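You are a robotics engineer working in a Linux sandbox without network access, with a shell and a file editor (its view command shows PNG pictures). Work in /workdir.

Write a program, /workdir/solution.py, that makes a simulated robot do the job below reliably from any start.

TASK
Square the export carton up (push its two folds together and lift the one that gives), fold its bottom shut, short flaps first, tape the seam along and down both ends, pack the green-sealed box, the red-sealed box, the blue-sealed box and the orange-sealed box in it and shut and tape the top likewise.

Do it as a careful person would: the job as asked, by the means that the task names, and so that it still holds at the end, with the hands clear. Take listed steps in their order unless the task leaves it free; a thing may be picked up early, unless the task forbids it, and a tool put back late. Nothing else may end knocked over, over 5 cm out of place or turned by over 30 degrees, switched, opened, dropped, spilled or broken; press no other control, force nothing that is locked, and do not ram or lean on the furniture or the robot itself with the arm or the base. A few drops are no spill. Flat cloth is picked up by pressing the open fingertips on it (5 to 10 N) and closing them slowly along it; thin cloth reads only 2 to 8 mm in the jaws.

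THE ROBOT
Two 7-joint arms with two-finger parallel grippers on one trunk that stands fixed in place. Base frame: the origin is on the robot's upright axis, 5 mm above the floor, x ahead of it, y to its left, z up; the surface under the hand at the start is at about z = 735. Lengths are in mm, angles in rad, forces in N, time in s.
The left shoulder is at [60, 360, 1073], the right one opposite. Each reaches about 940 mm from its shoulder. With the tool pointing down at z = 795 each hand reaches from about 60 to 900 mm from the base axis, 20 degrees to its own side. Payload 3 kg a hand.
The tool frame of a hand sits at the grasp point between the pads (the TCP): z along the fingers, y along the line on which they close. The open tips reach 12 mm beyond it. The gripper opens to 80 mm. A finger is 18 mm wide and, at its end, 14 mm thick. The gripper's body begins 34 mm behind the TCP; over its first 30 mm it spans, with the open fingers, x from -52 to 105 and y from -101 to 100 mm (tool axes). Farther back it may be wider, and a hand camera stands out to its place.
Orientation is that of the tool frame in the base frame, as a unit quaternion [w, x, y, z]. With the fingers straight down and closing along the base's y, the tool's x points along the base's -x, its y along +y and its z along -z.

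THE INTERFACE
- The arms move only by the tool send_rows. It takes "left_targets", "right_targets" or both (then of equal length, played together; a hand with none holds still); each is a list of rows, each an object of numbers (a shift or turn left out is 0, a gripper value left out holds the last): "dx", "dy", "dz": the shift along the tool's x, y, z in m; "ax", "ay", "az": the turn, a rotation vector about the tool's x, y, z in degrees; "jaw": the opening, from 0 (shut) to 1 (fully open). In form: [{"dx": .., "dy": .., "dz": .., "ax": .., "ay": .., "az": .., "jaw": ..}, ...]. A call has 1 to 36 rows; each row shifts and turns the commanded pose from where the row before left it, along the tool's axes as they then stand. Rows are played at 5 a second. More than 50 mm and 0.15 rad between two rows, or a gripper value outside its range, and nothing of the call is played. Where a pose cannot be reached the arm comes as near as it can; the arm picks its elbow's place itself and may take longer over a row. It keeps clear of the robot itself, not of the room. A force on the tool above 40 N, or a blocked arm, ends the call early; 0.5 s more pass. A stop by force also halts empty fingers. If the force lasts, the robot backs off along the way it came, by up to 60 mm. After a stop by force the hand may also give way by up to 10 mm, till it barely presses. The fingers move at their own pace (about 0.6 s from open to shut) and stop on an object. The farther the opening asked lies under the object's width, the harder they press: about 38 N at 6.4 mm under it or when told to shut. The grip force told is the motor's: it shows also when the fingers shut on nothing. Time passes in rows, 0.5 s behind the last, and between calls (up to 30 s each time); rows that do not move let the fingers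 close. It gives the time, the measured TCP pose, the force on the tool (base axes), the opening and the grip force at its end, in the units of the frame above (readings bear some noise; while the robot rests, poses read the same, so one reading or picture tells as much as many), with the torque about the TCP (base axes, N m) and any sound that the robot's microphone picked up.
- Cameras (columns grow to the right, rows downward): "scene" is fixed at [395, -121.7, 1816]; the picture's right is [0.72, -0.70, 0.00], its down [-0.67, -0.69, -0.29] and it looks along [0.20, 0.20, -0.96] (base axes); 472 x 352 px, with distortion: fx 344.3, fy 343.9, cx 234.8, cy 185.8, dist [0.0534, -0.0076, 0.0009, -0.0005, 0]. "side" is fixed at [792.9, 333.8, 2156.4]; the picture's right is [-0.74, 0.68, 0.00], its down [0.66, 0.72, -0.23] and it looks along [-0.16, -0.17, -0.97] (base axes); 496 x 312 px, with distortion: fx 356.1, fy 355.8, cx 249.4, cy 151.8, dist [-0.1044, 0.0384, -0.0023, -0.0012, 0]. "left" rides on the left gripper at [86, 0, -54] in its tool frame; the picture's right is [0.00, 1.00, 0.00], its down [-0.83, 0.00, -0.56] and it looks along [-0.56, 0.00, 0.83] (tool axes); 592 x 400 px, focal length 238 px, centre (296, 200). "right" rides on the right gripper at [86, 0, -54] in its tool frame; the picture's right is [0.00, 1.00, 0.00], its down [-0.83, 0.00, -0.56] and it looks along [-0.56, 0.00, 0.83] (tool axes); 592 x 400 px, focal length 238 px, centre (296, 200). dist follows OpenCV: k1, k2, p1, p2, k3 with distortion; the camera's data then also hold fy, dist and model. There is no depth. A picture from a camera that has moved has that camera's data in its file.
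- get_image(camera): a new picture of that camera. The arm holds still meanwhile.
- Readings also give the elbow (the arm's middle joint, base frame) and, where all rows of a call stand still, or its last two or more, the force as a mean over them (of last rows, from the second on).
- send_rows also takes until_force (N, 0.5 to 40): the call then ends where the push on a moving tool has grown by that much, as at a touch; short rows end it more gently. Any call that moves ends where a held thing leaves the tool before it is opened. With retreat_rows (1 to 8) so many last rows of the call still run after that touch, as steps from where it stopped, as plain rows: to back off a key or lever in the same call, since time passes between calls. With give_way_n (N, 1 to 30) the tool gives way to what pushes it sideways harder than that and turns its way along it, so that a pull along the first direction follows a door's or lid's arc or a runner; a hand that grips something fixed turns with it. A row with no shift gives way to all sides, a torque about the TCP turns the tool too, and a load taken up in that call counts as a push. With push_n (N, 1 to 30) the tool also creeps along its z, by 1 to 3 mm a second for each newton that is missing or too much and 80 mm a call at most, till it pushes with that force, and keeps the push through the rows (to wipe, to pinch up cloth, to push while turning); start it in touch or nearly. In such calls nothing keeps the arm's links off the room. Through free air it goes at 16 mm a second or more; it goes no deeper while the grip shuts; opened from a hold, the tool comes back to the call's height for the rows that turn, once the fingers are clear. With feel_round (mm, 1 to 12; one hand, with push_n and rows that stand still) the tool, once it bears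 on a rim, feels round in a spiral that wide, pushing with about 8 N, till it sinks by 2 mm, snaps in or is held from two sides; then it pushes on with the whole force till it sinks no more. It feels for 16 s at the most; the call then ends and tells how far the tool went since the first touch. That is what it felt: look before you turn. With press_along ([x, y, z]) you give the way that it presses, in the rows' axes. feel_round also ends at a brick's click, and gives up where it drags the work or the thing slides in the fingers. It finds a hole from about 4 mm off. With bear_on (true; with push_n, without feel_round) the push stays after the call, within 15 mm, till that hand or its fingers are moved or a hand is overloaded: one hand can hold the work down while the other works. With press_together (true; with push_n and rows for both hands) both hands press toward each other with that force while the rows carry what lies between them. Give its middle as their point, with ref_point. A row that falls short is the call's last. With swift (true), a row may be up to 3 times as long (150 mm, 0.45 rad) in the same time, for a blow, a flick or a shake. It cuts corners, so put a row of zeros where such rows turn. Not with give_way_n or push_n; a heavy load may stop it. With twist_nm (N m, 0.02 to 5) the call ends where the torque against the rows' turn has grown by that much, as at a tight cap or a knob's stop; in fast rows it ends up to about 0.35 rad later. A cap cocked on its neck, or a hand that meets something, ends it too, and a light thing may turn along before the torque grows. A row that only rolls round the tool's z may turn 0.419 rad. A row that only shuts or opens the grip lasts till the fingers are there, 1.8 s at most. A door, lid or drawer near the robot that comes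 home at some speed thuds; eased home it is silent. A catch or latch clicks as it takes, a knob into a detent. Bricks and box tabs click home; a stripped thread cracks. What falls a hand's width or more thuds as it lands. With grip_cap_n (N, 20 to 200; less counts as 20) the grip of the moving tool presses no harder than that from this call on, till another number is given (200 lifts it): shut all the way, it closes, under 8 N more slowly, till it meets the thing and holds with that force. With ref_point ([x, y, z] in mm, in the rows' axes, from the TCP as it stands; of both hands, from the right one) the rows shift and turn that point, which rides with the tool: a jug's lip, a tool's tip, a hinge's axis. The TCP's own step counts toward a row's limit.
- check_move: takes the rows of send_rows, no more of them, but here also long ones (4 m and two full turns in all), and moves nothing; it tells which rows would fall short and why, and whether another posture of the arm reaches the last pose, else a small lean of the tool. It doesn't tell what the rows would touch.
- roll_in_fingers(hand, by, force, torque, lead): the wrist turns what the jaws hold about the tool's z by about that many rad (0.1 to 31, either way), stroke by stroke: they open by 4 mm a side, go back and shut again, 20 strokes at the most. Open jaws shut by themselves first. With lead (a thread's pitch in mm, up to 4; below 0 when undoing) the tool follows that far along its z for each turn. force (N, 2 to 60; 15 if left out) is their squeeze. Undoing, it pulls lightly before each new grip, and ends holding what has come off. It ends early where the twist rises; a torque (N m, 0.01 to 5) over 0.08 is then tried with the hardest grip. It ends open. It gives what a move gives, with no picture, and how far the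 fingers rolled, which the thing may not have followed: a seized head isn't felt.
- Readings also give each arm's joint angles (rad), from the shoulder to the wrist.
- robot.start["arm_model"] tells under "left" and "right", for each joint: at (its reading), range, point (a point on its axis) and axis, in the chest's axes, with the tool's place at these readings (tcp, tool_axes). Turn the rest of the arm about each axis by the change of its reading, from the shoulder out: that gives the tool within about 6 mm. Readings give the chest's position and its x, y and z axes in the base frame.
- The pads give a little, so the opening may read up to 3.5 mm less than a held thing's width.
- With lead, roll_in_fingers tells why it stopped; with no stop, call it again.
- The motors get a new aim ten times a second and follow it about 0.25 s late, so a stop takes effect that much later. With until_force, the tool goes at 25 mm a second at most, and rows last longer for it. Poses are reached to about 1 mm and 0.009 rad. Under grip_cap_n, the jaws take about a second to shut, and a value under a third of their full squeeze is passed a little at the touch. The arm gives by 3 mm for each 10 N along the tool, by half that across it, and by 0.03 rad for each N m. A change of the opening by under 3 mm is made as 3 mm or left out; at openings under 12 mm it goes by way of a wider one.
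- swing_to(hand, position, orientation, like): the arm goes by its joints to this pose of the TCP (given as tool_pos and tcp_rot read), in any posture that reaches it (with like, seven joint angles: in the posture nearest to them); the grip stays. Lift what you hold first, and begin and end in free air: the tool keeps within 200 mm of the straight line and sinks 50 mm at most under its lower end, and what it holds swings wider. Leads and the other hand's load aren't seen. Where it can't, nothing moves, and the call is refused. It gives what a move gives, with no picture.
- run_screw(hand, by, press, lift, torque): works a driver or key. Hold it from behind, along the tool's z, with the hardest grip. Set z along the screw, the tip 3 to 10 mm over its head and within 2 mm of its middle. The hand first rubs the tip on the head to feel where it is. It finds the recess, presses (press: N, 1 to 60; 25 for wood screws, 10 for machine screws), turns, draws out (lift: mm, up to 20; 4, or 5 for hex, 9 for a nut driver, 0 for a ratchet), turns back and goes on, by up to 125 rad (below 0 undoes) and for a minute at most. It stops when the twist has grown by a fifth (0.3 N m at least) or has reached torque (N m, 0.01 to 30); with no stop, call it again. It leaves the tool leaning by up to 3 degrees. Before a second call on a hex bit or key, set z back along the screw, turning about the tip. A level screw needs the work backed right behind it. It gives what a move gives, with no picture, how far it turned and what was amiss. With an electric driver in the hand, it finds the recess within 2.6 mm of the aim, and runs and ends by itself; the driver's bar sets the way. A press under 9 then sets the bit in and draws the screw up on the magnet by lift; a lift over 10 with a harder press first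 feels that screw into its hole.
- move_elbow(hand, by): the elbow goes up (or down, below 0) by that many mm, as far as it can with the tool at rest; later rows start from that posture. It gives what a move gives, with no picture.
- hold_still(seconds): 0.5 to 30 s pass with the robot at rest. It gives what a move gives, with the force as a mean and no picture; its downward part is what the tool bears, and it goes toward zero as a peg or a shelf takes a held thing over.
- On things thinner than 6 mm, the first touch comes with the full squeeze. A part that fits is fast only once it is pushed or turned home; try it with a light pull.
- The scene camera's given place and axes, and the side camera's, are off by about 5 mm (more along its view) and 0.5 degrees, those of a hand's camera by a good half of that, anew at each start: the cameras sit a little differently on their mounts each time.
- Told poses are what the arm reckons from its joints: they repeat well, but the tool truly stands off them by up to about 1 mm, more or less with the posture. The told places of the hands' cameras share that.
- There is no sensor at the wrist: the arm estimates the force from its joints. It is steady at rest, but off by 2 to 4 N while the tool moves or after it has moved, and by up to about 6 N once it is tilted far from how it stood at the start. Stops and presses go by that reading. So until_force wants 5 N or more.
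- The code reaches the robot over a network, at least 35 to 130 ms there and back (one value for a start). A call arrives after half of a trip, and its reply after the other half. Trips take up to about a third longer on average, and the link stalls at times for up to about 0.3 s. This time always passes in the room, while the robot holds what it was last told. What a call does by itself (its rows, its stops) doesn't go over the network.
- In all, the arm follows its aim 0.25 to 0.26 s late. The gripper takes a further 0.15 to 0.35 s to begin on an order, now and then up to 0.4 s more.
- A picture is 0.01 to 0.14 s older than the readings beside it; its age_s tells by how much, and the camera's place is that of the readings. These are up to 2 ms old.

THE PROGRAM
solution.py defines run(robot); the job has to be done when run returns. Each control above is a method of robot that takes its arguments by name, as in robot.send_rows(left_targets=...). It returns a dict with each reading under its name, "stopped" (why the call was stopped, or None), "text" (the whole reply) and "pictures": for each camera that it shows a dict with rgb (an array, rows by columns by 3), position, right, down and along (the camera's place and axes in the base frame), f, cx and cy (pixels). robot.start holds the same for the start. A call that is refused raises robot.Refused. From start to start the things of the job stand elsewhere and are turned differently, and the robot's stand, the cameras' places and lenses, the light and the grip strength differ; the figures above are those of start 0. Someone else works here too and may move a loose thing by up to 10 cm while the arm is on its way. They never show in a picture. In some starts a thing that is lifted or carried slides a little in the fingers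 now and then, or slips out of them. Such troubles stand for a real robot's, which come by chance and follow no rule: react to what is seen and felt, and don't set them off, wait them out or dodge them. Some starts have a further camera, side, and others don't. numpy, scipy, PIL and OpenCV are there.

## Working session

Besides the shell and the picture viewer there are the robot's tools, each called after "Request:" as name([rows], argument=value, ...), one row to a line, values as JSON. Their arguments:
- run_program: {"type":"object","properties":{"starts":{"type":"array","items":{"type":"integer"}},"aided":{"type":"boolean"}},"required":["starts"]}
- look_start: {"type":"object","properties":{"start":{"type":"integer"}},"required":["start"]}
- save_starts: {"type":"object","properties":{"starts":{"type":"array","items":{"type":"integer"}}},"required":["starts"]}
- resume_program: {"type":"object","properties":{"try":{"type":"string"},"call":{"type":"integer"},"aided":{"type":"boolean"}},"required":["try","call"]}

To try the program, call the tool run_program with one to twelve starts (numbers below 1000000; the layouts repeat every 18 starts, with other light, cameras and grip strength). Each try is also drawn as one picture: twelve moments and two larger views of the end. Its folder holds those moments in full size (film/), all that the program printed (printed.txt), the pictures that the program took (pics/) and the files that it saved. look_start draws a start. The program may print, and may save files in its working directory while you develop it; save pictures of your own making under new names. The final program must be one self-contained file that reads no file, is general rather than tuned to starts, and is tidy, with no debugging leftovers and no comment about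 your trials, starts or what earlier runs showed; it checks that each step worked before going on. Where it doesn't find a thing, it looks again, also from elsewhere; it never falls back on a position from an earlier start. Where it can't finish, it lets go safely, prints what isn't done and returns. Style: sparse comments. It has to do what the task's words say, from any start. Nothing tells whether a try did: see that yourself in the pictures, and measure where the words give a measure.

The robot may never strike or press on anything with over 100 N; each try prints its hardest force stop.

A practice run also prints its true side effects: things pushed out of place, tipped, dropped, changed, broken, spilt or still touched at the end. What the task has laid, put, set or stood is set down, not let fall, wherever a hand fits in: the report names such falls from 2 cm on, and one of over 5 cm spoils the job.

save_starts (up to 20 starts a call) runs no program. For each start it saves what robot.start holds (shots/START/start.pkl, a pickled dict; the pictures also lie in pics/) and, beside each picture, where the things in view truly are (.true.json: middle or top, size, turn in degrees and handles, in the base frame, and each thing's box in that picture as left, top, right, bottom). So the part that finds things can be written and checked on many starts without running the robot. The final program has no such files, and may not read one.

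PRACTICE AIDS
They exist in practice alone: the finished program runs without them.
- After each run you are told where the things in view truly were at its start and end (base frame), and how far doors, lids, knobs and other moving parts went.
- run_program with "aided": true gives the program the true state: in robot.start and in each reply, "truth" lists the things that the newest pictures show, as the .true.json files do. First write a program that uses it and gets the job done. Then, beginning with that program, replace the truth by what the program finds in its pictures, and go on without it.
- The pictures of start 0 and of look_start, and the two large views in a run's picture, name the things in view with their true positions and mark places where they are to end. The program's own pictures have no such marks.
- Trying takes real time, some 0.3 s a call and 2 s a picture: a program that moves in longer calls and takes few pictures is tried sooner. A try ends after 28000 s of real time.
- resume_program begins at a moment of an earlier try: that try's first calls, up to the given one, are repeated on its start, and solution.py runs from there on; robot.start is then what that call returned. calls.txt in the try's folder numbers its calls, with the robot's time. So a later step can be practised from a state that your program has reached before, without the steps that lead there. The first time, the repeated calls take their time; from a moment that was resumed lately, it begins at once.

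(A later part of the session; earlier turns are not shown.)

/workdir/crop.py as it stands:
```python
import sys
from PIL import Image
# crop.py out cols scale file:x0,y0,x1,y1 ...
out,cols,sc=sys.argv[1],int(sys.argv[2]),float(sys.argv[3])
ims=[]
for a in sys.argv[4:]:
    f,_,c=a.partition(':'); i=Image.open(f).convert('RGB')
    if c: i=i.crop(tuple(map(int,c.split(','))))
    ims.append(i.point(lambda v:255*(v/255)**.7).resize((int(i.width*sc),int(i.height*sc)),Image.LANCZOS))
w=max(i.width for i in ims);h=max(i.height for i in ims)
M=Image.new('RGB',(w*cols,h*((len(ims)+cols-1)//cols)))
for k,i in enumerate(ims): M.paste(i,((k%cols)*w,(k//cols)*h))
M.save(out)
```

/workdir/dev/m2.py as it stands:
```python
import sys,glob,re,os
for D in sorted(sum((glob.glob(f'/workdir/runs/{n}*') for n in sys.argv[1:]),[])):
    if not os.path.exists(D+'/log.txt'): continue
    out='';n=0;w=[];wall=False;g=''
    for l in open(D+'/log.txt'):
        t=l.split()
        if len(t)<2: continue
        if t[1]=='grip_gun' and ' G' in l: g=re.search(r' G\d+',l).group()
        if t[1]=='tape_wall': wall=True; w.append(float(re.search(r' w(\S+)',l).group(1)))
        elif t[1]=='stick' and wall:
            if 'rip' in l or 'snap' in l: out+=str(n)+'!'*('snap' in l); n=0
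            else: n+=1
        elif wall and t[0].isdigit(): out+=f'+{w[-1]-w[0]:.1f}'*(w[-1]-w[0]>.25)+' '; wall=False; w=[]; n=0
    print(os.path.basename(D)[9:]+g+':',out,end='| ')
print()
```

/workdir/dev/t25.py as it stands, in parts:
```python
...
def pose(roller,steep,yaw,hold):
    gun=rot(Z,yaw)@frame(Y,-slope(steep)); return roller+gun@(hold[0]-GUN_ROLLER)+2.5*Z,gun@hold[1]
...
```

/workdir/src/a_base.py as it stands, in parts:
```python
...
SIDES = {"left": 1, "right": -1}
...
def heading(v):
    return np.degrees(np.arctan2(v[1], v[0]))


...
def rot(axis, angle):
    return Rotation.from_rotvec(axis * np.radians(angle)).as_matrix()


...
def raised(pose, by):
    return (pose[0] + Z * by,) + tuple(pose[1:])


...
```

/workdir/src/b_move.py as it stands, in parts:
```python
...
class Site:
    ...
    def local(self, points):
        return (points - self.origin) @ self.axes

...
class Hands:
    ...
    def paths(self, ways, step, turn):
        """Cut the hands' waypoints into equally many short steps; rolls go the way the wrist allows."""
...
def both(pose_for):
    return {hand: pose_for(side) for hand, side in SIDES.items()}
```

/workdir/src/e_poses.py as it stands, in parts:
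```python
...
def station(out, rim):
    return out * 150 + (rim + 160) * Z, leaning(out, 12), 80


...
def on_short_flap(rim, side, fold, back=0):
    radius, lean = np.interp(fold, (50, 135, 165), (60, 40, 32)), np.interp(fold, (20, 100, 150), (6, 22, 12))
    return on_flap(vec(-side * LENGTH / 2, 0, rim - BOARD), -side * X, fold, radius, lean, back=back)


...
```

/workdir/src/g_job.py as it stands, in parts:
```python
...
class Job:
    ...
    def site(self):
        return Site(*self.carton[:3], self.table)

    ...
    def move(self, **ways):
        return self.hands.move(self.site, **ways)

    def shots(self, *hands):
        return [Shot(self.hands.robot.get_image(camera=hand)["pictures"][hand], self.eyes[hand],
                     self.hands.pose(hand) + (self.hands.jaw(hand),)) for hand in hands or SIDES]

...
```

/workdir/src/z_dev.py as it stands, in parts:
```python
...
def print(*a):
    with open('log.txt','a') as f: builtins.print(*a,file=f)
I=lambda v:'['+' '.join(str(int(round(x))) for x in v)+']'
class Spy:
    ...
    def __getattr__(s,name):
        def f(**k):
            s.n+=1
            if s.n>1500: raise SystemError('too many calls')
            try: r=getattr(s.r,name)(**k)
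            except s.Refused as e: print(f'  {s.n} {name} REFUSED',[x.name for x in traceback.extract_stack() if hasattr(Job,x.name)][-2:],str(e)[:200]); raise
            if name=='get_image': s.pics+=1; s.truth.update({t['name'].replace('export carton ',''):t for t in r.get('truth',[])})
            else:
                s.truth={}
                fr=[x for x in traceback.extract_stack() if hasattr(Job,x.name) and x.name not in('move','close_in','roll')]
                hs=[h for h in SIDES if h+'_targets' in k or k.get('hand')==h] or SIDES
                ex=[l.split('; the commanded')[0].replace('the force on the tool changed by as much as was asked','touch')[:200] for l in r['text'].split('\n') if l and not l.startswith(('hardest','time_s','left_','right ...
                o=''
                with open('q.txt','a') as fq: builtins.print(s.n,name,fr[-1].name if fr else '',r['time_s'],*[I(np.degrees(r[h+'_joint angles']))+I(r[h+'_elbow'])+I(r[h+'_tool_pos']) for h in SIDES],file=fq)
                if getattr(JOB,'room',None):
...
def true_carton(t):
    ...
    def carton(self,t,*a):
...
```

```bash
cd /workdir && python3 dev/m2.py 143; grep -h "^Trying\|^Not\|^Done" runs/143*/log.txt; grep "tape_wall\|stick\|cut_tape" runs/143_start216/log.txt | grep -v "st[5-8][0-9]  heard: rip" | head -60 | cut -c1-130
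```

```text
207 G30: 111 231 | 215 G21: 111 24+1.0 | 216 G21: 111 221+1.2 | 
Trying to tape the bottom: stopped (left hand): the held thing left the tool; the commanded pose is now the measured one
Trying to fold the short bottom flaps: the carton gave way instead of its flaps
Trying to fold the short bottom flaps: stopped in row 4 (left hand): the force on the tool passed its limit at 46 N (the readings are from after the stop); the commanded pose is now the measured one
Trying to fold the short bottom flaps: stopped in row 5 (left hand): the force on the tool passed its limit at 52 N (the readings are from after the stop); the commanded pose is now the measured one
Trying to fold the short bottom flaps: stopped in row 6 (right hand): the force on the tool passed its limit at 45 N (the readings are from after the stop); the commanded pose is now the measured one
Trying to fold the short bottom flaps: stopped in row 5 (right hand): the force on the tool passed its limit at 44 N (the readings are from after the stop); the commanded pose is now the measured one
  252 tape_wall l F[1 0 -2] w21.8 T-0.15 c[0 -4 1] yaw-0  in[1 0 -10] gun[-126 -1 -58] st94 
  253 tape_wall l F[2 0 -2] w21.8 T-0.07 c[0 -4 1] yaw-0  in[1 0 -10] gun[-122 -1 -58] st95 
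  254 tape_wall l F[1 0 -2] w21.8 T-0.05 c[0 -4 1] yaw-0  in[2 0 -10] gun[-122 -1 -58] st95 
  255 tape_wall l F[1 1 -2] w21.8 T-0.01 c[0 -4 1] yaw-0  in[2 0 -10] gun[-119 -1 -58] st95 
  256 tape_wall l F[-1 2 -2] w21.8 T0.46 c[0 -4 1] yaw-0  in[1 0 -10] gun[-121 -1 -59] st94 
  257 stick l F[0 2 -2] w21.8 T0.32 c[0 -4 1] yaw-0  in[1 0 -10] gun[-121 -1 -59] st94 
  258 stick l F[2 2 -2] w21.8 T-0.09 c[0 -4 1] yaw-0  in[1 0 -10] gun[-124 -1 -60] st93  heard: rip
  259 tape_wall l F[1 2 -2] w21.8 T0.22 c[0 -4 1] yaw-0  in[2 0 -10] gun[-120 -2 -58] st94 
  260 stick l F[1 1 -3] w21.8 T0.30 c[0 -4 1] yaw-0  in[1 0 -10] gun[-120 -1 -32] st94 
  261 stick l F[2 0 -1] w21.8 T0.01 c[0 -4 1] yaw-0  in[2 0 -10] gun[-125 -1 -33] st93  heard: rip
  262 tape_wall l F[1 1 -1] w21.8 T0.11 c[0 -4 1] yaw-0  in[1 0 -11] gun[-122 -2 -32] st94 
  263 stick l F[1 1 -3] w21.8 T0.08 c[0 -4 1] yaw-0  in[1 1 -10] gun[-123 -1 -12] st94 
  264 stick l F[3 1 -2] w21.8 T-0.07 c[0 -4 1] yaw-0  in[1 0 -10] gun[-125 -1 -13] st93  heard: rip
  265 tape_wall l F[2 1 -2] w21.8 T0.31 c[0 -4 1] yaw-0  in[2 0 -10] gun[-121 -2 -13] st94 
  267 stick l F[1 3 8] w21.8 T-0.54 c[0 -4 1] yaw-0  in[2 0 -10] gun[-93 -2 11] st96  heard: rip
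  268 stick l F[0 3 8] w21.8 T-0.39 c[0 -4 1] yaw-0  in[1 0 -10] gun[-76 -2 11] st92  heard: rip
  282 tape_wall l F[3 2 0] w21.8 T-0.39 c[0 -5 1] yaw0  in[2 0 -10] gun[128 25 -13] st35 
  283 tape_wall l F[4 1 0] w21.8 T-0.42 c[0 -5 1] yaw0  in[2 0 -11] gun[127 24 -13] st35 
  284 tape_wall l F[4 1 -1] w21.8 T-0.41 c[0 -5 1] yaw0  in[1 0 -10] gun[126 25 -12] st35 
  285 tape_wall l F[4 1 -1] w21.8 T-0.34 c[0 -5 1] yaw0  in[1 0 -10] gun[124 25 -12] st35 
  286 tape_wall l F[4 0 -1] w21.8 T-0.51 c[0 -5 1] yaw0  in[1 0 -10] gun[123 25 -12] st35 
  287 tape_wall l F[5 0 -1] w21.8 T-0.65 c[0 -5 1] yaw0  in[2 0 -11] gun[123 25 -14] st35 
  288 stick l F[5 0 -1] w21.8 T-0.65 c[0 -5 1] yaw0  in[2 0 -11] gun[124 25 -14] st35 
  289 stick l F[2 0 -1] w22.2 T-0.40 c[0 -5 1] yaw0  in[2 -1 -10] gun[129 26 -20] st38 
  290 stick l F[3 1 -3] w22.6 T-0.29 c[0 -5 1] yaw0  in[3 -1 -10] gun[128 25 -20] st38  heard: rip
  291 tape_wall l F[3 1 -2] w22.6 T-0.32 c[0 -5 1] yaw0  in[2 -2 -10] gun[124 26 -15] st36 
  292 stick l F[4 0 0] w22.6 T-0.32 c[0 -5 1] yaw0  in[3 -1 -10] gun[122 25 -34] st35 
  293 stick l F[4 2 -1] w22.6 T-0.28 c[0 -5 1] yaw0  in[3 -1 -10] gun[130 25 -42] st39 
  294 stick l F[4 1 -2] w23.0 T-0.31 c[0 -5 1] yaw-0  in[3 -3 -10] gun[130 27 -42] st39  heard: rip
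  295 tape_wall l F[4 1 -2] w23.0 T-0.27 c[0 -5 1] yaw-0  in[3 -3 -10] gun[124 25 -36] st36 
  296 stick l F[5 1 -1] w23.0 T-0.22 c[0 -5 1] yaw-0  in[4 -3 -10] gun[124 25 -56] st36 
  297 stick l F[5 2 -2] w23.0 T-0.28 c[0 -5 1] yaw-0  in[3 -4 -10] gun[132 26 -63] st39  heard: rip
  298 tape_wall l F[5 1 -3] w23.0 T-0.39 c[0 -5 1] yaw-0  in[3 -3 -10] gun[124 27 -55] st36 
  299 cut_tape l F[3 1 -2] w23.0 T-0.31 c[0 -5 1] yaw-0  in[3 -3 -10] gun[126 4 -54] st51 
  300 cut_tape l F[11 -1 3] w23.0 T-0.94 c[0 -6 1] yaw0  in[4 -3 -10] gun[131 1 -52] st66  heard: snap
```

```bash
cd /workdir && grep -c "^Trying" runs/143*/log.txt; n=$(grep -n "gave way" runs/143_start216/log.txt | cut -d: -f1); sed -n "$((n-32)),$((n+75))p" runs/143_start216/log.txt | grep -v " stations " | cut -c1-210
```

```text
runs/143_start207/log.txt:1
runs/143_start215/log.txt:0
runs/143_start216/log.txt:5
  102 stand_up l F[3 3 2] w39.8 
  103 stand_up l F[3 3 3] w3.5 
  104 park_right swing r F[0 0 0] w80.0 
  105 park_right r F[0 0 0] w80.0 
  106 stand_up l F[4 1 -1] w3.5 
  107 stand_up l F[3 1 3] w3.5 
  108 stand_up l F[2 0 8] w3.5 
  109 stand_up l F[-2 0 6] w3.5 
  110 stand_up l F[-1 -1 3] w30.4 
== 6 spread the long bottom flaps call 110 t 246.3 
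* measure_carton p25 m0.72 [464.2  73.6 -25.1  86.6   0. ] [0 2 0 1 3 3 2 4] err [-0.6 -0.4 -1.5] th86 z151.4 
  117 spread_long_flaps l F[2 0 2] w60.1 r F[2 0 2] w60.1 
  118 spread_long_flaps l F[0 -1 7] w60.1 r F[0 2 5] w60.1 
  119 spread_long_flaps hold_ l F[0 -2 6] w60.1 r F[0 2 5] w60.1 
  120 spread_long_flaps l F[3 1 1] w60.1 r F[-1 1 1] w60.1 
* measure_carton p27 m0.64 [464.4  72.7 -24.9  87.6   0. ] [-50 2 -48 0 2 4 1 4] err [ 0.1 -0.3  0.2] th88 z151.4 bb-51 fb-51
== 7 fold the short bottom flaps call 126 t 275.7 
* measure_carton p29 m0.66 [464.4  72.7 -25.   87.8   0. ] [-50 2 -48 0 2 4 2 3] err [ 0.  -0.3  0.1] th88 z151.4 bb-51 fb-51
  132 fold_short_flaps l F[0 0 2] w60.1 r F[-1 0 0] w60.1 
  133 fold_short_flaps l F[-4 1 0] w60.1 r F[3 -1 2] w60.1 
* measure_carton p31 m0.56 [475.5  89.7 -11.9  78.1   0. ] [-52 0 -47 0 -1 3 2 0] err [ 2.4 -1.8 -0.3] th76 z151.5 bb-51 fb-51 lb12 rb12
Trying to fold the short bottom flaps: the carton gave way instead of its flaps
  136 back_off l F[1 -2 -2] w60.1 r F[0 1 0] w60.1 
* measure_carton p33 m0.67 [472.2  92.7 -11.6  77.    0. ] [-49 1 -49 2 3 4 1 4] err [-0.2 -0.5 -0.5] th76 z151.4 bb-51 fb-51
* measure_carton p35 m0.62 [472.4  92.9 -12.1  78.2   0. ] [-50 -1 -50 0 2 6 1 5] err [-0.  -0.3 -1. ] th76 z151.4 bb-51 fb-51
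  148 bring_to_work l F[2 0 3] w20.3 r F[0 0 1] w20.3  stopped in row 28 (left hand): the force on the tool passed its limit at 50 N (the readings are from after the stop)
  149 bring_to_work l F[1 0 1] w20.3 r F[2 1 4] w20.3  stopped in row 4 (left hand): the force on the tool passed its limit at 46 N (the readings are from after the stop)
Trying to fold the short bottom flaps: stopped in row 4 (left hand): the force on the tool passed its limit at 46 N (the readings are from after the stop); the commanded pose is now the measured one
  150 back_off l F[1 -1 0] w20.3 r F[0 0 0] w20.3 
* measure_carton p37 m0.69 [470.6  94.5 -11.1  78.1   0. ] [-49 1 -48 -1 2 4 2 3] err [-0.3  0.3 -0.3] th78 z151.4 bb-51 fb-51
  157 bring_to_work l F[0 -1 0] w20.3 r F[1 1 1] w20.3  stopped in row 27 (left hand): the force on the tool passed its limit at 48 N (the readings are from after the stop)
  158 bring_to_work l F[2 -1 0] w20.3 r F[1 2 3] w20.3  stopped in row 5 (left hand): the force on the tool passed its limit at 52 N (the readings are from after the stop)
Trying to fold the short bottom flaps: stopped in row 5 (left hand): the force on the tool passed its limit at 52 N (the readings are from after the stop); the commanded pose is now the measured one
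  159 back_off l F[1 -1 0] w20.3 r F[1 0 1] w20.3 
* measure_carton p39 m0.66 [471.3  95.2 -11.6  79.6   0. ] [-50 0 -49 0 2 0 2 5] err [ 0.  -0.8 -0.8] th78 z151.4 bb-51 fb-51
  166 bring_to_work l F[1 1 2] w19.5 r F[0 1 0] w19.5  stopped in row 28 (left hand): the force on the tool passed its limit at 50 N (the readings are from after the stop)
  167 bring_to_work l F[2 0 0] w19.5 r F[1 0 -1] w19.5  stopped in row 6 (right hand): the force on the tool passed its limit at 45 N (the readings are from after the stop)
Trying to fold the short bottom flaps: stopped in row 6 (right hand): the force on the tool passed its limit at 45 N (the readings are from after the stop); the commanded pose is now the measured one
  168 back_off l F[-1 1 0] w19.5 r F[1 0 1] w19.5 
* measure_carton p41 m0.65 [466.8  95.3 -10.6  80.5   0. ] [-49 2 -48 -1 3 3 2 4] err [-0.5  0.4 -0.1] th80 z151.4 bb-51 fb-51
  175 bring_to_work l F[1 0 0] w19.9 r F[2 0 1] w20.3  stopped in row 28 (right hand): the force on the tool passed its limit at 44 N (the readings are from after the stop)
  176 bring_to_work l F[0 0 0] w19.9 r F[1 1 0] w20.3  stopped in row 5 (right hand): the force on the tool passed its limit at 44 N (the readings are from after the stop)
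Trying to fold the short bottom flaps: stopped in row 5 (right hand): the force on the tool passed its limit at 44 N (the readings are from after the stop); the commanded pose is now the measured one
  177 back_off l F[1 -1 -1] w19.9 r F[1 0 1] w20.3 
* measure_carton p43 m0.63 [463.7 104.  -17.   89.6   0. ] [-50 1 -49 0 2 4 1 3] err [-1.2  0.2 -0.5] th90 z151.4 bb-51 fb-51
* measure_carton p45 m0.66 [464.4 103.7 -16.9  90.4   0. ] [-49 2 -49 -1 2 3 1 4] err [-0.5  0.1 -0.3] th90 z151.4 bb-51 fb-51
  189 bring_to_work l F[-4 -18 1] w20.7 r F[6 18 0] w20.3 
  190 bring_to_work l F[-7 -14 3] w20.7 r F[7 16 -1] w20.3 
  191 bring_to_work l F[0 -1 -1] w20.7 r F[0 0 1] w20.3 
* measure_carton p47 m0.64 [464.7  78.6 -24.2  90.6   0. ] [-49 1 -49 -1 2 3 1 4] err [-0.6 -0.  -0.4] th90 z151.4 bb-51 fb-51
  198 fold_short_flaps l F[1 0 1] w60.1 r F[0 0 1] w60.1 
  199 fold_short_flaps l F[-4 2 1] w60.1 r F[4 -2 2] w60.1 
* measure_carton p49 m0.63 [465.3  78.5 -23.7  89.3   0. ] [-48 0 -48 1 2 2 3 2] err [0.7 0.4 0.1] th90 z151.4 bb-51 fb-51 lb14 rb14
  202 fold_short_flaps l F[5 -4 5] w60.1 r F[-4 2 4] w60.1 
  203 fold_short_flaps hold_ l F[4 -4 5] w60.1 r F[-3 2 4] w60.1 
  204 fold_short_flaps l F[0 -1 0] w80.0 r F[1 0 2] w80.0 
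* measure_carton p51 m0.74 [464.3  79.5 -23.9  89.3   0. ] [-50 84 -49 84 2 3 2 3] err [-0.5  0.3 -0.3] th89 z151.4 bb-51 fb-51 lb86 rb85
== 8 fold the long bottom flaps call 209 t 444.4 
* measure_carton p53 m0.77 [464.4  78.8 -23.5  89.2   0. ] [-50 85 -48 85 2 3 2 4] err [-0.2 -0.4 -0. ] th89 z151.4 bb-51 fb-51 lb86 rb85
  215 fold_long_flaps l F[0 -2 1] w60.1 r F[0 -1 0] w60.1 
  216 fold_long_flaps l F[0 0 1] w60.1 r F[0 -1 0] w60.1 
```

```bash
cd /workdir && sed -n 262,402p src/g_job.py
```

```text
        follow([tilted(*stage) for stage in ((30, 8, 45, 4), (34, 18, 40), (34, 28, 34), (32, 40, 28))], step=7)
        backing = self.site.local(self.hands.aim["left"][0])
        pinch = tilted(32, 40, 28)[1][:2] + (0,)
        follow([((backing - 2 * i * X, leaning(X, -43)), pinch) for i in range(6)], grip_cap_n=20)
        self.hands.loaded.add("right")
        self.move(right=raised(pinch, 25), step=3)
        require(5 < self.hands.jaw("right") < 22, "the carton's fold is not in the fingers")
        self.move(left=pusher(vec(-150, 0, 100), 20), right=lifter(vec(110, 0, 380), 0, 0), step=15)

    def square_up(self):
        """Stand the opened sleeve on one fold and press the other down past square, so that it stays square."""
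        self.make_room()
        self.open_carton()
        place = squaring_place(self.room, self.hands.models, self.work)
        spot, hands = Site(*place, self.table), self.hands
        aside = self.site.pose(pusher(vec(-200, 0, 360), 0))
        hands.move(left=[aside, (vec(600, max(aside[0][1], 380), aside[0][2]), aside[1])])
        hands.move(spot, right=[lifter(380 * Z, 0, 0), lifter(350 * Z, 0, 0)], step=20)
        require(self.feel_down("right", 50, 6) and hands.jaw("right") > 5, "the sleeve did not come down on its fold")
        hands.release("right", 34)

        def diamond(corner):
            span = LENGTH * X + WIDTH * slope(corner)
            top, rise = np.linalg.norm(span) * Z, 90 - np.degrees(np.arctan2(span[2], span[0]))
            if corner < 75:
                return top - PALM * Z, lifter(top, 0, 0)[1], 14 + 100 * sin(corner / 2) / cos(corner / 2)
            return astride(top - Z, corner, rise, (90 - rise - corner / 2) * 0.6, np.interp(corner, (80, 120), (76, 30)))

        hands.move(spot, right=[diamond(corner) for corner in (25, 35, 45, 55, 65)], step=2)
        hands.move(spot, right=[diamond(corner) for corner in (80, 90, 100, 110, 120, 135)], step=5)
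        hands.wait(12)
        hands.move(spot, right=[astride(vec(-WIDTH, 0, BOARD) + LENGTH * slope(180 - corner), corner, 180 - corner, -10, 30)
                                for corner in (125, 110, 95, 85)], step=8)
        self.lie = "lying"
        self.carton = np.r_[spot.world(-WIDTH / 2 * X)[:2], place[2], 91, 0, self.folds]

    def stand_up(self):
        """Tip the sleeve onto its top flaps by one bottom flap and turn it to the place of work."""
        hands, edge = self.hands, 149 * Y
        self.overview("right")
        self.see_carton()
        require(abs(self.carton[3] - 90) < 12, "the sleeve did not stay square")
        hands.travel(self.site, 370, right=viewing(vec(0, 30, 110), rot(Z, 20) @ Y, 5, 430))
        hands.travel(self.site, 340, left=raised(tipping(edge - 60 * Y, 0), 130)[:1] + (leaning(X, 0), 40))
        hands.swing("left", self.site.pose(raised(tipping(edge - 50 * Y, 0), 90)))
        self.close_in(lambda: self.move(left=tipping(edge - 50 * Y, 0)), lambda: self.see_carton("right"))
        edge = edge - LENGTH / 2 * cos(self.carton[3]) * X
        self.move(left=tipping(edge, 0), step=10)
        require(2 < hands.grip("left", 20) < 6, "the flap is not in the fingers")
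        self.park_right()
        pivot = self.site.local(vec(*self.work[:2], self.table)) - 106 * Y
        self.move(left=[tipping(edge + (pivot - edge + 15 * Z) * part, 36 * part) for part in np.linspace(0, 1, 8)],
                  step=12, turn=3)
        self.move(left=[tipping(pivot - 2 * Z, angle) for angle in (36, 45, 55, 65, 75, 85)] + [tipping(pivot, 90)],
                  step=6, turn=2)
        start = Site(*self.work[:2], self.carton[2] + 90, self.table)
        held = start.local(hands.aim["left"][0]), start.axes.T @ hands.aim["left"][1]
        turns = np.linspace(self.carton[2] + 90, self.work[2] + self.carton[3] - 90, 12)
        way = [Site(*self.work[:2], turn, self.table) for turn in turns]
        hands.move(left=[site.pose(raised(held, 12)) for site in way] + [way[-1].pose(raised(held, 2))], step=8, turn=4)
        hands.release("left", 30)
        self.lie = "over"
        self.carton[:4] = *self.work, 90

    # flaps

    def set_folds(self, long, short):
        self.folds = flap_folds((long, short)) if self.lie == "over" else flap_folds((90, 90), (long, short))

    def folded(self):
        return abs(self.carton[5:] - self.folds).max() < 28

    def check_flaps(self, what):
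        self.inspect()
        require(self.folded(), f"the {what} did not stay folded")

    def bring_to_work(self):
        """Look at the carton; if it has been moved, slide it back between the fingertips."""
        self.inspect()
        if self.off(self.work) < 16:
            return
        near, touching = (both(lambda side: on_walls(self.rim, side, self.folds.min() < 0, gap)) for gap in (16, 0))
        self.move(**{hand: [raised(pose, 100), pose, touching[hand]] for hand, pose in near.items()}, step=8)
        way = [Site(*place, self.table) for place in np.linspace(self.carton[:3], self.work, 6)]
        self.hands.move(**{hand: [site.pose(pose) for site in way] for hand, pose in touching.items()}, step=5, turn=2)
        self.carton[:3] = self.work
        self.move(**{hand: [pose, raised(pose, 100)] for hand, pose in near.items()}, step=12)
        self.inspect()

    def spread_long_flaps(self):
        """Crease the long flaps outward, out of the way of the short ones and of the hands."""
        self.inspect()
        rim = self.rim
        self.move(**both(lambda side: [raised(in_long_flap(rim, side, -30), 60), raised(in_long_flap(rim, side, 0, 10), 50),
                                       in_long_flap(rim, side, 0, 10)]), step=20)
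        self.set_folds(-50, 0)
        self.move(**both(lambda side: [in_long_flap(rim, side, fold) for fold in range(-30, -91, -15)]), step=5)
        self.hands.wait(3)
        self.move(**both(lambda side: [in_long_flap(rim, side, fold) for fold in (-60, -30)]), step=10)
        self.check_flaps("spread flaps")

    def fold_short_flaps(self):
        """Over an empty carton they are creased well past level; over the boxes there is no room for that."""
        self.bring_to_work()
        rim, empty = self.rim, self.lie == "over"
        folds = np.linspace(25, 150 if empty else 98, 9)
        self.move(**both(lambda side: [station(rot(Z, 45) @ Y * side, rim - 20), raised(on_short_flap(rim, side, 0, 15), 60),
                                       on_short_flap(rim, side, 0, 15)]), step=20)
        self.move(**both(lambda side: on_short_flap(rim, side, 15)), step=4)
        require(self.off(self.measure_carton(self.shots())[:3]) < 30, "the carton gave way instead of its flaps")
        self.set_folds(-50, 85 if empty else 60)
        self.move(**both(lambda side: [on_short_flap(rim, side, fold) for fold in folds]), step=5)
        self.hands.wait(28)
        self.move(**both(lambda side: [on_short_flap(rim, side, fold) for fold in folds[-2:1:-2]]
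                         + [raised(on_short_flap(rim, side, 0), 60), station(rot(Z, 45) @ Y * side, rim - 20)]), step=12)
        self.check_flaps("short flaps")

    def fold_long_flaps(self):
        self.bring_to_work()
        rim = self.rim
        above = both(lambda side: raised(on_long_flap(rim, side, -58, 15), 80))
        beside = both(lambda side: on_long_flap(rim, side, -58, 15))
        rising = both(lambda side: [on_long_flap(rim, side, fold) for fold in (-40, -20, 0, 20, 40, 55)])
        if self.lie == "over":
            self.move(**above)
            self.move(**beside, step=20)
            self.move(**rising, step=5)
        else:
            # The left hand keeps the short flaps down until the first long one covers them.
            high, low, down = (holding_down(vec(0, 40, rim + height), 90, 20) for height in (90, 45, -2))
            self.move(left=[high, low], right=[above["right"], beside["right"]], step=20)
            self.move(left=down, step=5)
            self.move(right=rising["right"], step=5)
            self.move(left=[high, above["left"], beside["left"]], step=15)
            self.move(left=rising["left"], step=5)
        self.set_folds(50, 80)
        self.move(**both(lambda side: [on_long_flap(rim, side, fold) for fold in (70, 90)]), step=5)
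        self.hands.wait(25)
        self.move(**both(lambda side: [on_long_flap(rim, side, fold) for fold in (60, 30)]), step=10)
        self.check_flaps("long flaps")
```

```bash
cd /workdir && grep "^12[6-9] \|^13[0-6] \|^19[6-9] " runs/143_start216/q.txt; ls runs/143_start216/pics | grep png | sed -n 30,38p; ls runs/143_start216/film; for r in 137 142; do grep -A6 "== 7" runs/${r}_start216/log.txt 2>/dev/null| cut -c1-170; done; grep "fold_short" runs/142_start216/q.txt | head -3
```

```text
127 send_rows stations 277.3 [13 -10 1 123 13 70 -106][84 353 1399][527 209 1119] [38 -25 2 140 7 54 -30][14 -393 1395][401 -63 1120]
128 send_rows stations 278.3 [13 -10 1 123 13 70 -106][84 353 1399][528 209 1119] [38 -25 1 140 7 54 -30][14 -393 1395][401 -63 1120]
129 send_rows stations 279.1 [13 -10 1 123 13 70 -106][84 353 1399][528 209 1119] [38 -25 1 140 7 54 -30][14 -393 1395][401 -63 1120]
132 send_rows fold_short_flaps 283.7 [5 -39 35 158 26 52 -5][-91 327 1361][343 129 1027] [42 21 -9 96 9 67 -125][210 -243 1338][585 17 1027]
133 send_rows fold_short_flaps 285.9 [1 -33 38 153 24 50 -5][-59 312 1373][370 116 1027] [43 18 -8 100 9 65 -122][196 -246 1347][558 29 1026]
136 send_rows back_off 288.2 [2 -37 34 149 23 58 -5][-76 317 1367][370 116 1074] [43 16 -7 96 8 71 -122][190 -254 1353][558 29 1074]
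198 send_rows fold_short_flaps 395.6 [8 -39 33 158 24 52 -3][-90 335 1362][341 133 1027] [36 22 -2 95 6 66 -124][218 -248 1336][586 24 1027]
199 send_rows fold_short_flaps 397.9 [4 -33 34 154 21 50 -3][-56 322 1376][369 121 1026] [37 19 -1 99 6 65 -121][204 -250 1345][560 36 1027]
154_left.png
155_right.png
159_left.png
160_right.png
163_left.png
164_right.png
171_left.png
172_right.png
176_left.png
00_0s.png
01_24s.png
02_50s.png
03_79s.png
04_108s.png
05_146s.png
06_214s.png
07_273s.png
08_344s.png
09_435s.png
10_540s.png
11_660s.png
== 7 fold the short bottom flaps call 126 t 272.6 
  127 stations l F[-1 -1 0] w80.0 
  128 stations r F[0 0 1] w80.0 
  129 stations l F[-1 -1 0] w80.0 r F[0 0 1] w80.0 
* measure_carton p29 m0.66 [479.4  74.9 -24.5  87.5   0. ] [-50 1 -49 0 2 3 1 4] err [-0.3  0.3 -0.1] th87 z151.4 bb-51 fb-51
  132 fold_short_flaps l F[0 0 0] w60.1 r F[0 0 1] w60.1 
  133 fold_short_flaps l F[-3 2 1] w60.1 r F[2 -1 2] w60.1 
132 send_rows fold_short_flaps 280.6 [4 -36 35 156 24 51 -5][-76 322 1367][358 130 1027] [38 24 -5 92 8 68 -125][224 -241 1329][602 19 1027]
133 send_rows fold_short_flaps 282.9 [1 -30 37 152 22 49 -4][-42 312 1379][384 118 1026] [42 21 -7 96 8 66 -124][207 -241 1339][574 32 1027]
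136 send_rows fold_short_flaps 290.2 [-5 -15 45 157 18 23 0][39 300 1393][410 105 944] [41 26 -4 101 14 60 -126][225 -226 1321][549 45 943]
```

```bash
cd /workdir && ls runs/143_start216/pics | grep "^1[23].*png"; D=runs/143_start216/pics; python3 crop.py v/a.png 2 1 $D/130_left.png $D/131_right.png $D/134_left.png $D/135_right.png
```

```text
126_right.pngTraceback (most recent call last):
  File "/workdir/crop.py", line 7, in <module>
    f,_,c=a.partition(':'); i=Image.open(f).convert('RGB')
                              ~~~~~~~~~~^^^
    fp = builtins.open(filename, "rb")
FileNotFoundError: [Errno 2] No such file or directory: 'runs/143_start216/pics/130_left.png'
```

View /workdir/v/a.png

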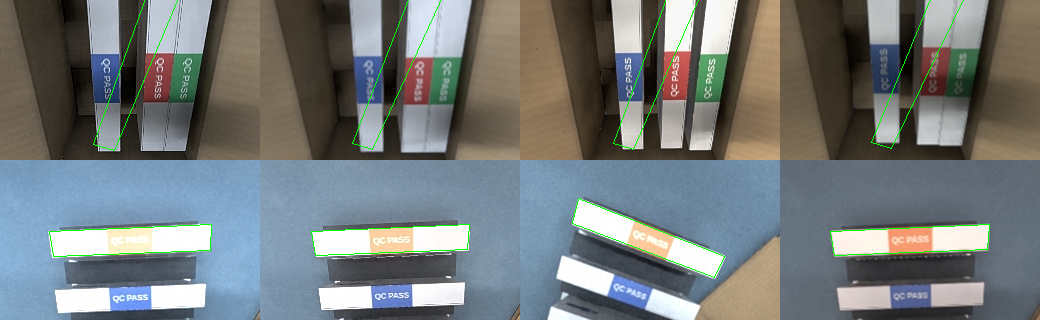

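```bash
cd /workdir && sed -n 100,145p src/z_dev.py; cat build.py; sed -n 1,125p src/g_job.py
```

```text
            yield ' '.join(f"{''.join(w[0] for w in n.split()[:2])}{v['now']:.0f}" for n,v in sorted(t.items()) if 'flap' in n and abs(v['now'])>2.5 and abs(v['now']-90)>1)
    def gun(self,t,*a):
        yield self.gun; g=t.get('red tape gun')
        if g: yield 'err'; yield (self.gun-vec(*g['centre'][:2],g['yaw']))@rot(Z,g['yaw']); yield f"z{g['centre'][2]-self.table:.1f} tilt{g['tilt']}"
    def box(self,t,shots,seal,*a):
        p,a=self.boxes[seal]; yield seal; yield I(np.r_[p,a]); g=t.get(seal+'-sealed box')
        if g: yield 'err'; yield (p-g['centre']-63*Z)@rot(Z,a)
    wrap_('measure_carton',carton); wrap_('calibrate',carton); wrap_('see_gun',gun); wrap_('see_fallen_gun',gun); wrap_('see_box',box)
def run(robot):
    global JOB
    spy_on(); robot=Spy(robot)
    if STATE:
        JOB=job=Job.__new__(Job); first,d=pickle.loads(zlib.decompress(base64.b64decode(STATE))); job.__dict__=unpack(d); job.hands.robot=robot; job.hands.reply=robot.start if 'left_force' in robot.start else job.hands.reply
    else: JOB=job=Job(robot); first=0
    for k,v in dict(gun_tried=np.zeros(3),slant_error={},gun_home=job.gun,gun_taken=False,tape_laid=False,roller_place=None).items(): job.__dict__.setdefault(k,v)
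    job.failures=Trouble,robot.Refused; job.bearings=itertools.cycle((120,40,170,80,0))
    if 'custom' in globals():
        job.hands.aim={h:job.hands.pose(h) for h in SIDES}
        try: return custom(job)
        except Exception: print(traceback.format_exc()); return
    for i,(name,step) in enumerate(job.steps()):
        if i<first: continue
        pickle.dump((robot.n,i,pack(job.__dict__)),open(f'state{i}.pkl','wb'))
        if i>LAST: break
        print('==',i,name,'call',robot.n,'t',job.hands.reply['time_s'],job.work if i==4 else '')
        try:
            if RETRY:
                if not job.attempt(name,step): print('FAILED',name); return
            else: step()
        except Exception as e:
            print('FAILED',name,repr(e) if isinstance(e,Trouble) else traceback.format_exc())
            for c in('left','right','scene'): robot.get_image(camera=c)
            return
    print('DONE t',job.hands.reply['time_s'])
def pack(o):
    if isinstance(o,dict): return {k:pack(v) if k not in('robot','pictures','survey','failures','bearings') else [] for k,v in o.items()}
    if isinstance(o,(list,tuple)): return type(o)(pack(v) for v in o)
    if type(o).__name__ in('Hands','Eye','Site','Room','ArmModel'): return {'__cls':type(o).__name__,**pack(o.__dict__)}
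    return o
def unpack(o):
    if isinstance(o,dict):
        d={k:unpack(v) for k,v in o.items() if k!='__cls'}
        if '__cls' not in o: return d
        c=globals()[o['__cls']]; x=c.__new__(c); x.__dict__=d; return x
    if isinstance(o,(list,tuple)): return type(o)(unpack(v) for v in o)
    return o
# build.py [final] | [last=N] [from=RUNDIR:STEP] [retry]
import sys,glob,pickle,base64,zlib
a=dict((x.split('=')+[1])[:2] for x in sys.argv[1:])
s=''.join(open(f).read() for f in sorted(glob.glob('/workdir/src/[a-y]_*.py')))
import re; s=re.sub(r'\n{4,}','\n\n\n',s)
if 'final' not in a:
    st,n='',0
    if 'from' in a:
        d,i=a['from'].split(':'); n,i,o=pickle.load(open(f'/workdir/runs/{d}/state{i}.pkl','rb')); st=base64.b64encode(zlib.compress(pickle.dumps((i,o)))).decode(); print('resume',d,'call',n)
    s+=f"\nSTATE={st!r}\nCALL0={n}\nLAST={a.get('last',99)}\nRETRY={'retry' in a}\n"+open('/workdir/src/z_dev.py').read()
if 'custom' in a: s+='\n'+open(a['custom']).read()
open('/workdir/solution.py','w').write(s.rstrip()+'\n'); compile(s,'solution.py','exec')
# ---------------------------------------------------------------- the job

def flap_folds(bottom=(0, 0), top=(0, 0)):
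    """Folds of all flaps from those of each end's long and short ones."""
    return vec(*bottom, *bottom, *top, *top)


class Job:
    def __init__(self, robot):
        self.hands = Hands(robot)
        self.eyes = {hand: Eye() for hand in SIDES}
        self.table = 738.0
        self.tries, self.failures = 0, (Trouble, robot.Refused)
        self.lie, self.carton, self.folds, self.slant_error = "flat", None, flap_folds(), {}
        self.gun, self.gun_home, self.gun_tried, self.boxes = None, None, np.zeros(3), {}
        self.gun_seat, self.gun_slide = np.zeros((2, 2))
        self.gun_taken, self.tape_laid, self.roller_place = False, False, None
        self.survey, self.room, self.work = [], None, None
        self.bearings = itertools.cycle((120, 40, 170, 80, 0))

    @property
    def bench(self):
        return Site(z=self.table)

    @property
    def site(self):
        return Site(*self.carton[:3], self.table)

    @property
    def rim(self):
        return RIM_UPRIGHT if self.lie == "upright" else RIM_OVER

    def move(self, **ways):
        return self.hands.move(self.site, **ways)

    def shots(self, *hands):
        return [Shot(self.hands.robot.get_image(camera=hand)["pictures"][hand], self.eyes[hand],
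                     self.hands.pose(hand) + (self.hands.jaw(hand),)) for hand in hands or SIDES]

    def overview(self, *hands):
        """Go to where the cameras see the whole table; to another such place at each new try."""
        shift = (vec(0, 0, 0), vec(-60, 50, -30), vec(40, -60, -20))[self.tries % 3]
        goals = {hand: (vec(505, 100 + 200 * SIDES[hand], 400) + shift, leaning(-X, -14), 80) for hand in hands or SIDES}
        self.hands.travel(self.bench, 370, **goals)

    def park_right(self):
        self.hands.travel(self.bench, 370, right=(vec(520, -360, 370), leaning(-X, 0), 80))

    def stations(self):
        self.hands.travel(self.site, self.rim + 130,
                          **both(lambda side: station(rot(Z, 15 * (self.tries % 2)) @ Y * side, self.rim)))

    def measure_carton(self, shots):
        model, flat = carton_model(self.lie, self.table), self.lie == "flat"
        guesses = [np.r_[self.carton[:4], 0, self.folds]] + [self.carton] * (not self.folded())

        def fitted(guess):
            square = abs(wrap(guess[5:], 90)) < 5
            return fit(shots, "brown", model, guess, np.r_[20, 20, 8, 4, 0, np.where(square, 0 if flat else 2.5, 10)])

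        if flat:
            guesses += [np.r_[self.carton[:3], corner, 0, self.folds] for corner in (15, 30, 45)]
        reach, turns = (260, range(-84, 85, 6)) if flat or self.tries else (130, range(-36, 37, 6))
        searched = (search(shots, "brown", model, guess, reach, turns, 10) for guess in guesses)
        state, match = self.carton, 0
        for found in map(fitted, itertools.chain(guesses, searched)):
            state, match = found if found[1] > match + 0.06 else (state, match)
            if match > 0.7:
                break
        require(match > (0.6 if flat else 0.3), f"the carton does not look as it should (match {match:.2f})")
        return state

    def see_carton(self, *hands):
        """Measure the carton afresh and tell how far it has moved."""
        state = self.measure_carton(self.shots(*hands))
        moved = self.off(state[:3])
        if not hands or moved > 12:
            self.carton = state
        return moved

    def track_carton(self, hand):
        """Follow the carton from one slanting view, less the error that this view showed at first."""
        seen = self.measure_carton(self.shots(hand))[:3]
        self.carton[:3] = seen - self.slant_error.setdefault(hand, (seen - self.carton[:3]) * (self.off(seen) < 13))

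    def off(self, place):
        return np.linalg.norm((self.carton[:3] - place) * vec(1, 1, 3))

    @staticmethod
    def close_in(go, see):
        """Approach a thing until it is still where it was last seen."""
        for _ in range(4):
            go()
            if see() < 15:
                return
        raise Trouble("a thing keeps moving")

    def inspect(self):
        self.close_in(self.stations, self.see_carton)

    def squeeze(self):
        return (self.hands.read("left", "force") - self.hands.read("right", "force")) @ self.site.axes / 2

    def feel_down(self, hand, depth, force=8):
        return self.hands.move(**{hand: raised(self.hands.aim[hand], -depth)}, step=2, until_force=force)

    # finding the things

    def find_carton(self):
        self.overview()
        shots, model = self.shots(), carton_model("flat", self.table)
        spread = np.r_[30, 30, 10, 0, 10, np.zeros(8)]
        guess = search(shots, "brown", model, np.r_[580, 130, 0, 2.1, 0, self.folds], 340, range(-220, -40, 6))
        state, match = fit(shots, "brown", model, guess, spread)
        require(match > 0.35, "no flat carton is in view")
        state[2] = max(state[2] - vec(0, 180), key=lambda turn: slot_depth(shots, vec(*state[:2], turn, self.table + state[4])))
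        middle = (vec(*state[:2], 0) + vec(520, 80, 0)) / 2
        for bearing, aside, lean in ((130, 70, -8), (70, 10, 0)):
            self.hands.move(self.bench, **both(
                lambda side: viewing(middle + side * aside * Y, rot(Z, side * bearing) @ X, lean, 400)))
            shots += self.shots()
        state = self.calibrate(shots, state, spread)
        self.carton, self.survey = state, shots
        self.press_on_carton({"left": (TIP * Z, leaning(rot(Z, 150 - state[2]) @ X, 0), 0)})
        self.table = self.hands.pose("left")[0][2] - TIP - FLAT_TOP
```

```bash
cd /workdir && cat > dev/c33.py <<'E'
def custom(job):
    H=job.hands; rim=job.rim
    def tell(tag):
        r=H.robot.get_image(camera='scene'); t={t['name'].replace('export carton ',''):t for t in r['truth']}
        c,R,a=true_carton(t); print('      ^',tag,c,round(heading(R[:,0]),1),a,*[I(job.site.local(H.pose(h)[0])) for h in SIDES])
    job.carton[:4]=464.4,72.7,-25.,87.8
    ways={h:[job.site.pose(p) for p in w] for h,w in both(lambda side: [station(rot(Z, 45) @ Y * side, rim - 20), raised(on_short_flap(rim, side, 0, 15), 60), on_short_flap(rim, side, 0, 15)]).items()}
    P=H.paths(ways,20,7); n=len(P['left']); tell('start')
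    for i in range(0,n,3):
        H.move(**{h:P[h][i:i+3] for h in SIDES},step=21,turn=7.5); tell(i)
    for f in (5,10,15):
        job.move(**both(lambda side: on_short_flap(rim, side, f)), step=4); tell(f'f{f}')
    job.shots()
E
python3 build.py from=143_start216:7 custom=dev/c33.py
```

```text
resume 143_start216 call 126
```

Request:
resume_program(try="143_start216", call=131, aided=true)

```text
start 216: the program ran to its end; ended at 293 s after 21 calls; force stops 0; side effects: ship left bottom is still touched; ship right bottom is still touched; picture: runs/144_start216/film.png
truly, at the start (base frame, mm): green-sealed box middle [736.0, -183.0, 801.0], turned 87.0 degrees; export carton inside top [621.0, 240.0, 812.0], turned -119.0 degrees; red-sealed box middle [678.0, -178.0, 801.0], turned 87.0 degrees; blue-sealed box middle [620.0, -177.0, 801.0], turned 87.0 degrees; orange-sealed box middle [562.0, -172.0, 801.0], turned 87.0 degrees; export carton back bottom flap middle [510.0, 131.0, 744.0], turned to 0.0 degrees (shut 90.0, open 0.0); ribbed foam stand middle [649.0, -178.0, 751.0], turned 87.0 degrees; export carton back wall middle [609.0, 76.0, 744.0], turned to 178.0 degrees (shut 90.0, open 0.0); export carton front bottom flap middle [582.0, 262.0, 735.0], turned to 0.0 degrees (shut 90.0, open 0.0); export carton left bottom flap middle [600.0, 286.0, 742.0], turned to 0.0 degrees (shut 90.0, open 0.0); export carton right wall middle [595.0, 49.0, 738.0], turned to 2.0 degrees (shut 90.0, open 0.0); export carton left wall middle [696.0, 233.0, 742.0], turned to 2.0 degrees (shut 90.0, open 0.0); export carton back top flap middle [709.0, 21.0, 744.0], turned to 0.0 degrees (shut 90.0, open 0.0)
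truly, at the end (base frame, mm): export carton middle [433.0, 5.0, 885.0], turned -23.0 degrees; green-sealed box middle [736.0, -183.0, 801.0], turned 87.0 degrees; red-sealed box middle [678.0, -178.0, 801.0], turned 87.0 degrees; blue-sealed box middle [620.0, -177.0, 801.0], turned 87.0 degrees; orange-sealed box middle [562.0, -172.0, 801.0], turned 87.0 degrees; export carton left bottom flap middle [376.0, 113.0, 994.0], turned to 14.3 degrees (shut 90.0, open 0.0); export carton right bottom flap middle [556.0, 37.0, 994.0], turned to 14.7 degrees (shut 90.0, open 0.0); export carton left wall middle [368.0, 117.0, 885.0], turned to 87.7 degrees (shut 90.0, open 0.0); export carton right wall middle [565.0, 33.0, 885.0], turned to 87.7 degrees (shut 90.0, open 0.0); export carton front bottom flap middle [422.0, -22.0, 985.0], turned to -51.4 degrees (shut 90.0, open 0.0); export carton back bottom flap middle [511.0, 172.0, 985.0], turned to -51.1 degrees (shut 90.0, open 0.0); export carton back wall middle [499.0, 144.0, 885.0], turned to 92.3 degrees (shut 90.0, open 0.0); export carton left top flap middle [369.0, 116.0, 775.0], turned to 1.4 degrees (shut 90.0, open 0.0); export carton right top flap middle [564.0, 33.0, 775.0], turned to 0.0 degrees (shut 90.0, open 0.0); export carton front top flap middle [434.0, 5.0, 771.0], turned to 0.4 degrees (shut 90.0, open 0.0); export carton back top flap middle [499.0, 144.0, 771.0], turned to 0.5 degrees (shut 90.0, open 0.0)
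truly, parts that move: export carton back bottom flap turns from 90 (shut) to 0 (open) degrees: 0 at the start, -91.4 to 0 on the way, -51.1 at the end; export carton back wall turns from 90 (shut) to 0 (open) degrees: 178 at the start, 45 to 178 on the way, 92.3 at the end; export carton front bottom flap turns from 90 (shut) to 0 (open) degrees: 0 at the start, -91.7 to 0.8 on the way, -51.4 at the end; export carton left bottom flap turns from 90 (shut) to 0 (open) degrees: 0 at the start, 0 to 14.3 on the way, 14.3 at the end; export carton right wall turns from 90 (shut) to 0 (open) degrees: 2 at the start, 2 to 135 on the way, 87.7 at the end; export carton left wall turns from 90 (shut) to 0 (open) degrees: 2 at the start, 2 to 135 on the way, 87.7 at the end; export carton back top flap turns from 90 (shut) to 0 (open) degrees: 0 at the start, 0 to 0.7 on the way, 0.5 at the end; export carton left top flap turns from 90 (shut) to 0 (open) degrees: 0 at the start, 0 to 1.4 on the way, 1.4 at the end
```

```bash
cd /workdir && cat runs/144*/log.txt | cut -c1-160; ls runs/144*/pics | grep png
```

```text
      ^ start [464.5  73.  885. ] -25.0 87.5 [0 150 386] [0 -150 386]
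  128  l F[2 0 1] w80.0 r F[0 0 0] w80.0 
      ^ 0 [464.5  73.  885. ] -25.0 87.5 [-46 130 377] [46 -131 377]
  130  l F[3 0 1] w80.0 r F[0 0 1] w80.0 
      ^ 3 [464.5  73.  885. ] -25.0 87.5 [-91 111 369] [91 -113 369]
  132  l F[0 1 1] w60.1 r F[0 0 0] w60.1 
      ^ 6 [464.5  73.  885.1] -25.0 87.5 [-113 75 363] [115 -76 362]
  134  l F[2 0 0] w60.1 r F[-1 0 2] w60.1 
      ^ 9 [464.5  73.  885.1] -25.0 87.5 [-125 30 357] [127 -30 357]
  136  l F[0 -1 1] w60.1 r F[0 0 1] w60.1 
      ^ 12 [464.5  73.  885.1] -25.0 87.5 [-133 -1 334] [134 0 333]
  138  l F[1 -2 1] w60.1 r F[0 0 1] w60.1 
      ^ 15 [464.5  73.  885.1] -25.0 87.5 [-134 -1 294] [134 0 293]
  140  l F[-3 0 0] w60.1 r F[1 -1 1] w60.1 
      ^ f5 [466.1  74.8 885.1] -23.2 87.7 [-113 -1 293] [115 -1 294]
  142  l F[-3 0 0] w60.1 r F[3 -2 1] w60.1 
      ^ f10 [466.1  74.8 885.1] -23.2 87.7 [-108 -1 294] [109 0 294]
  144  l F[-5 1 0] w60.1 r F[4 -2 2] w60.1 
      ^ f15 [466.1  74.8 885.1] -23.2 87.7 [-103 -1 294] [104 0 292]
161_right.png
162_scene.png
164_scene.png
166_scene.png
168_scene.png
170_scene.png
172_scene.png
174_scene.png
176_scene.png
178_scene.png
180_scene.png
181_left.png
182_right.png
```

```bash
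cd /workdir && D=runs/143_start216/pics; python3 crop.py v/a.png 2 1 $D/159_left.png $D/160_right.png $D/163_left.png $D/164_right.png; sed -n 128,137p runs/143_start216/calls.txt | cut -c1-150; grep -l "gave way instead" runs/*/log.txt runs/*/printed.txt
```

```text
128 278.3 s send_rows
129 279.1 s send_rows
130 279.2 s get_image
131 279.4 s get_image
132 283.7 s send_rows
133 285.9 s send_rows
134 286.1 s get_image
135 286.3 s get_image
136 288.2 s send_rows
137 289.2 s send_rows
runs/143_start216/log.txt
```

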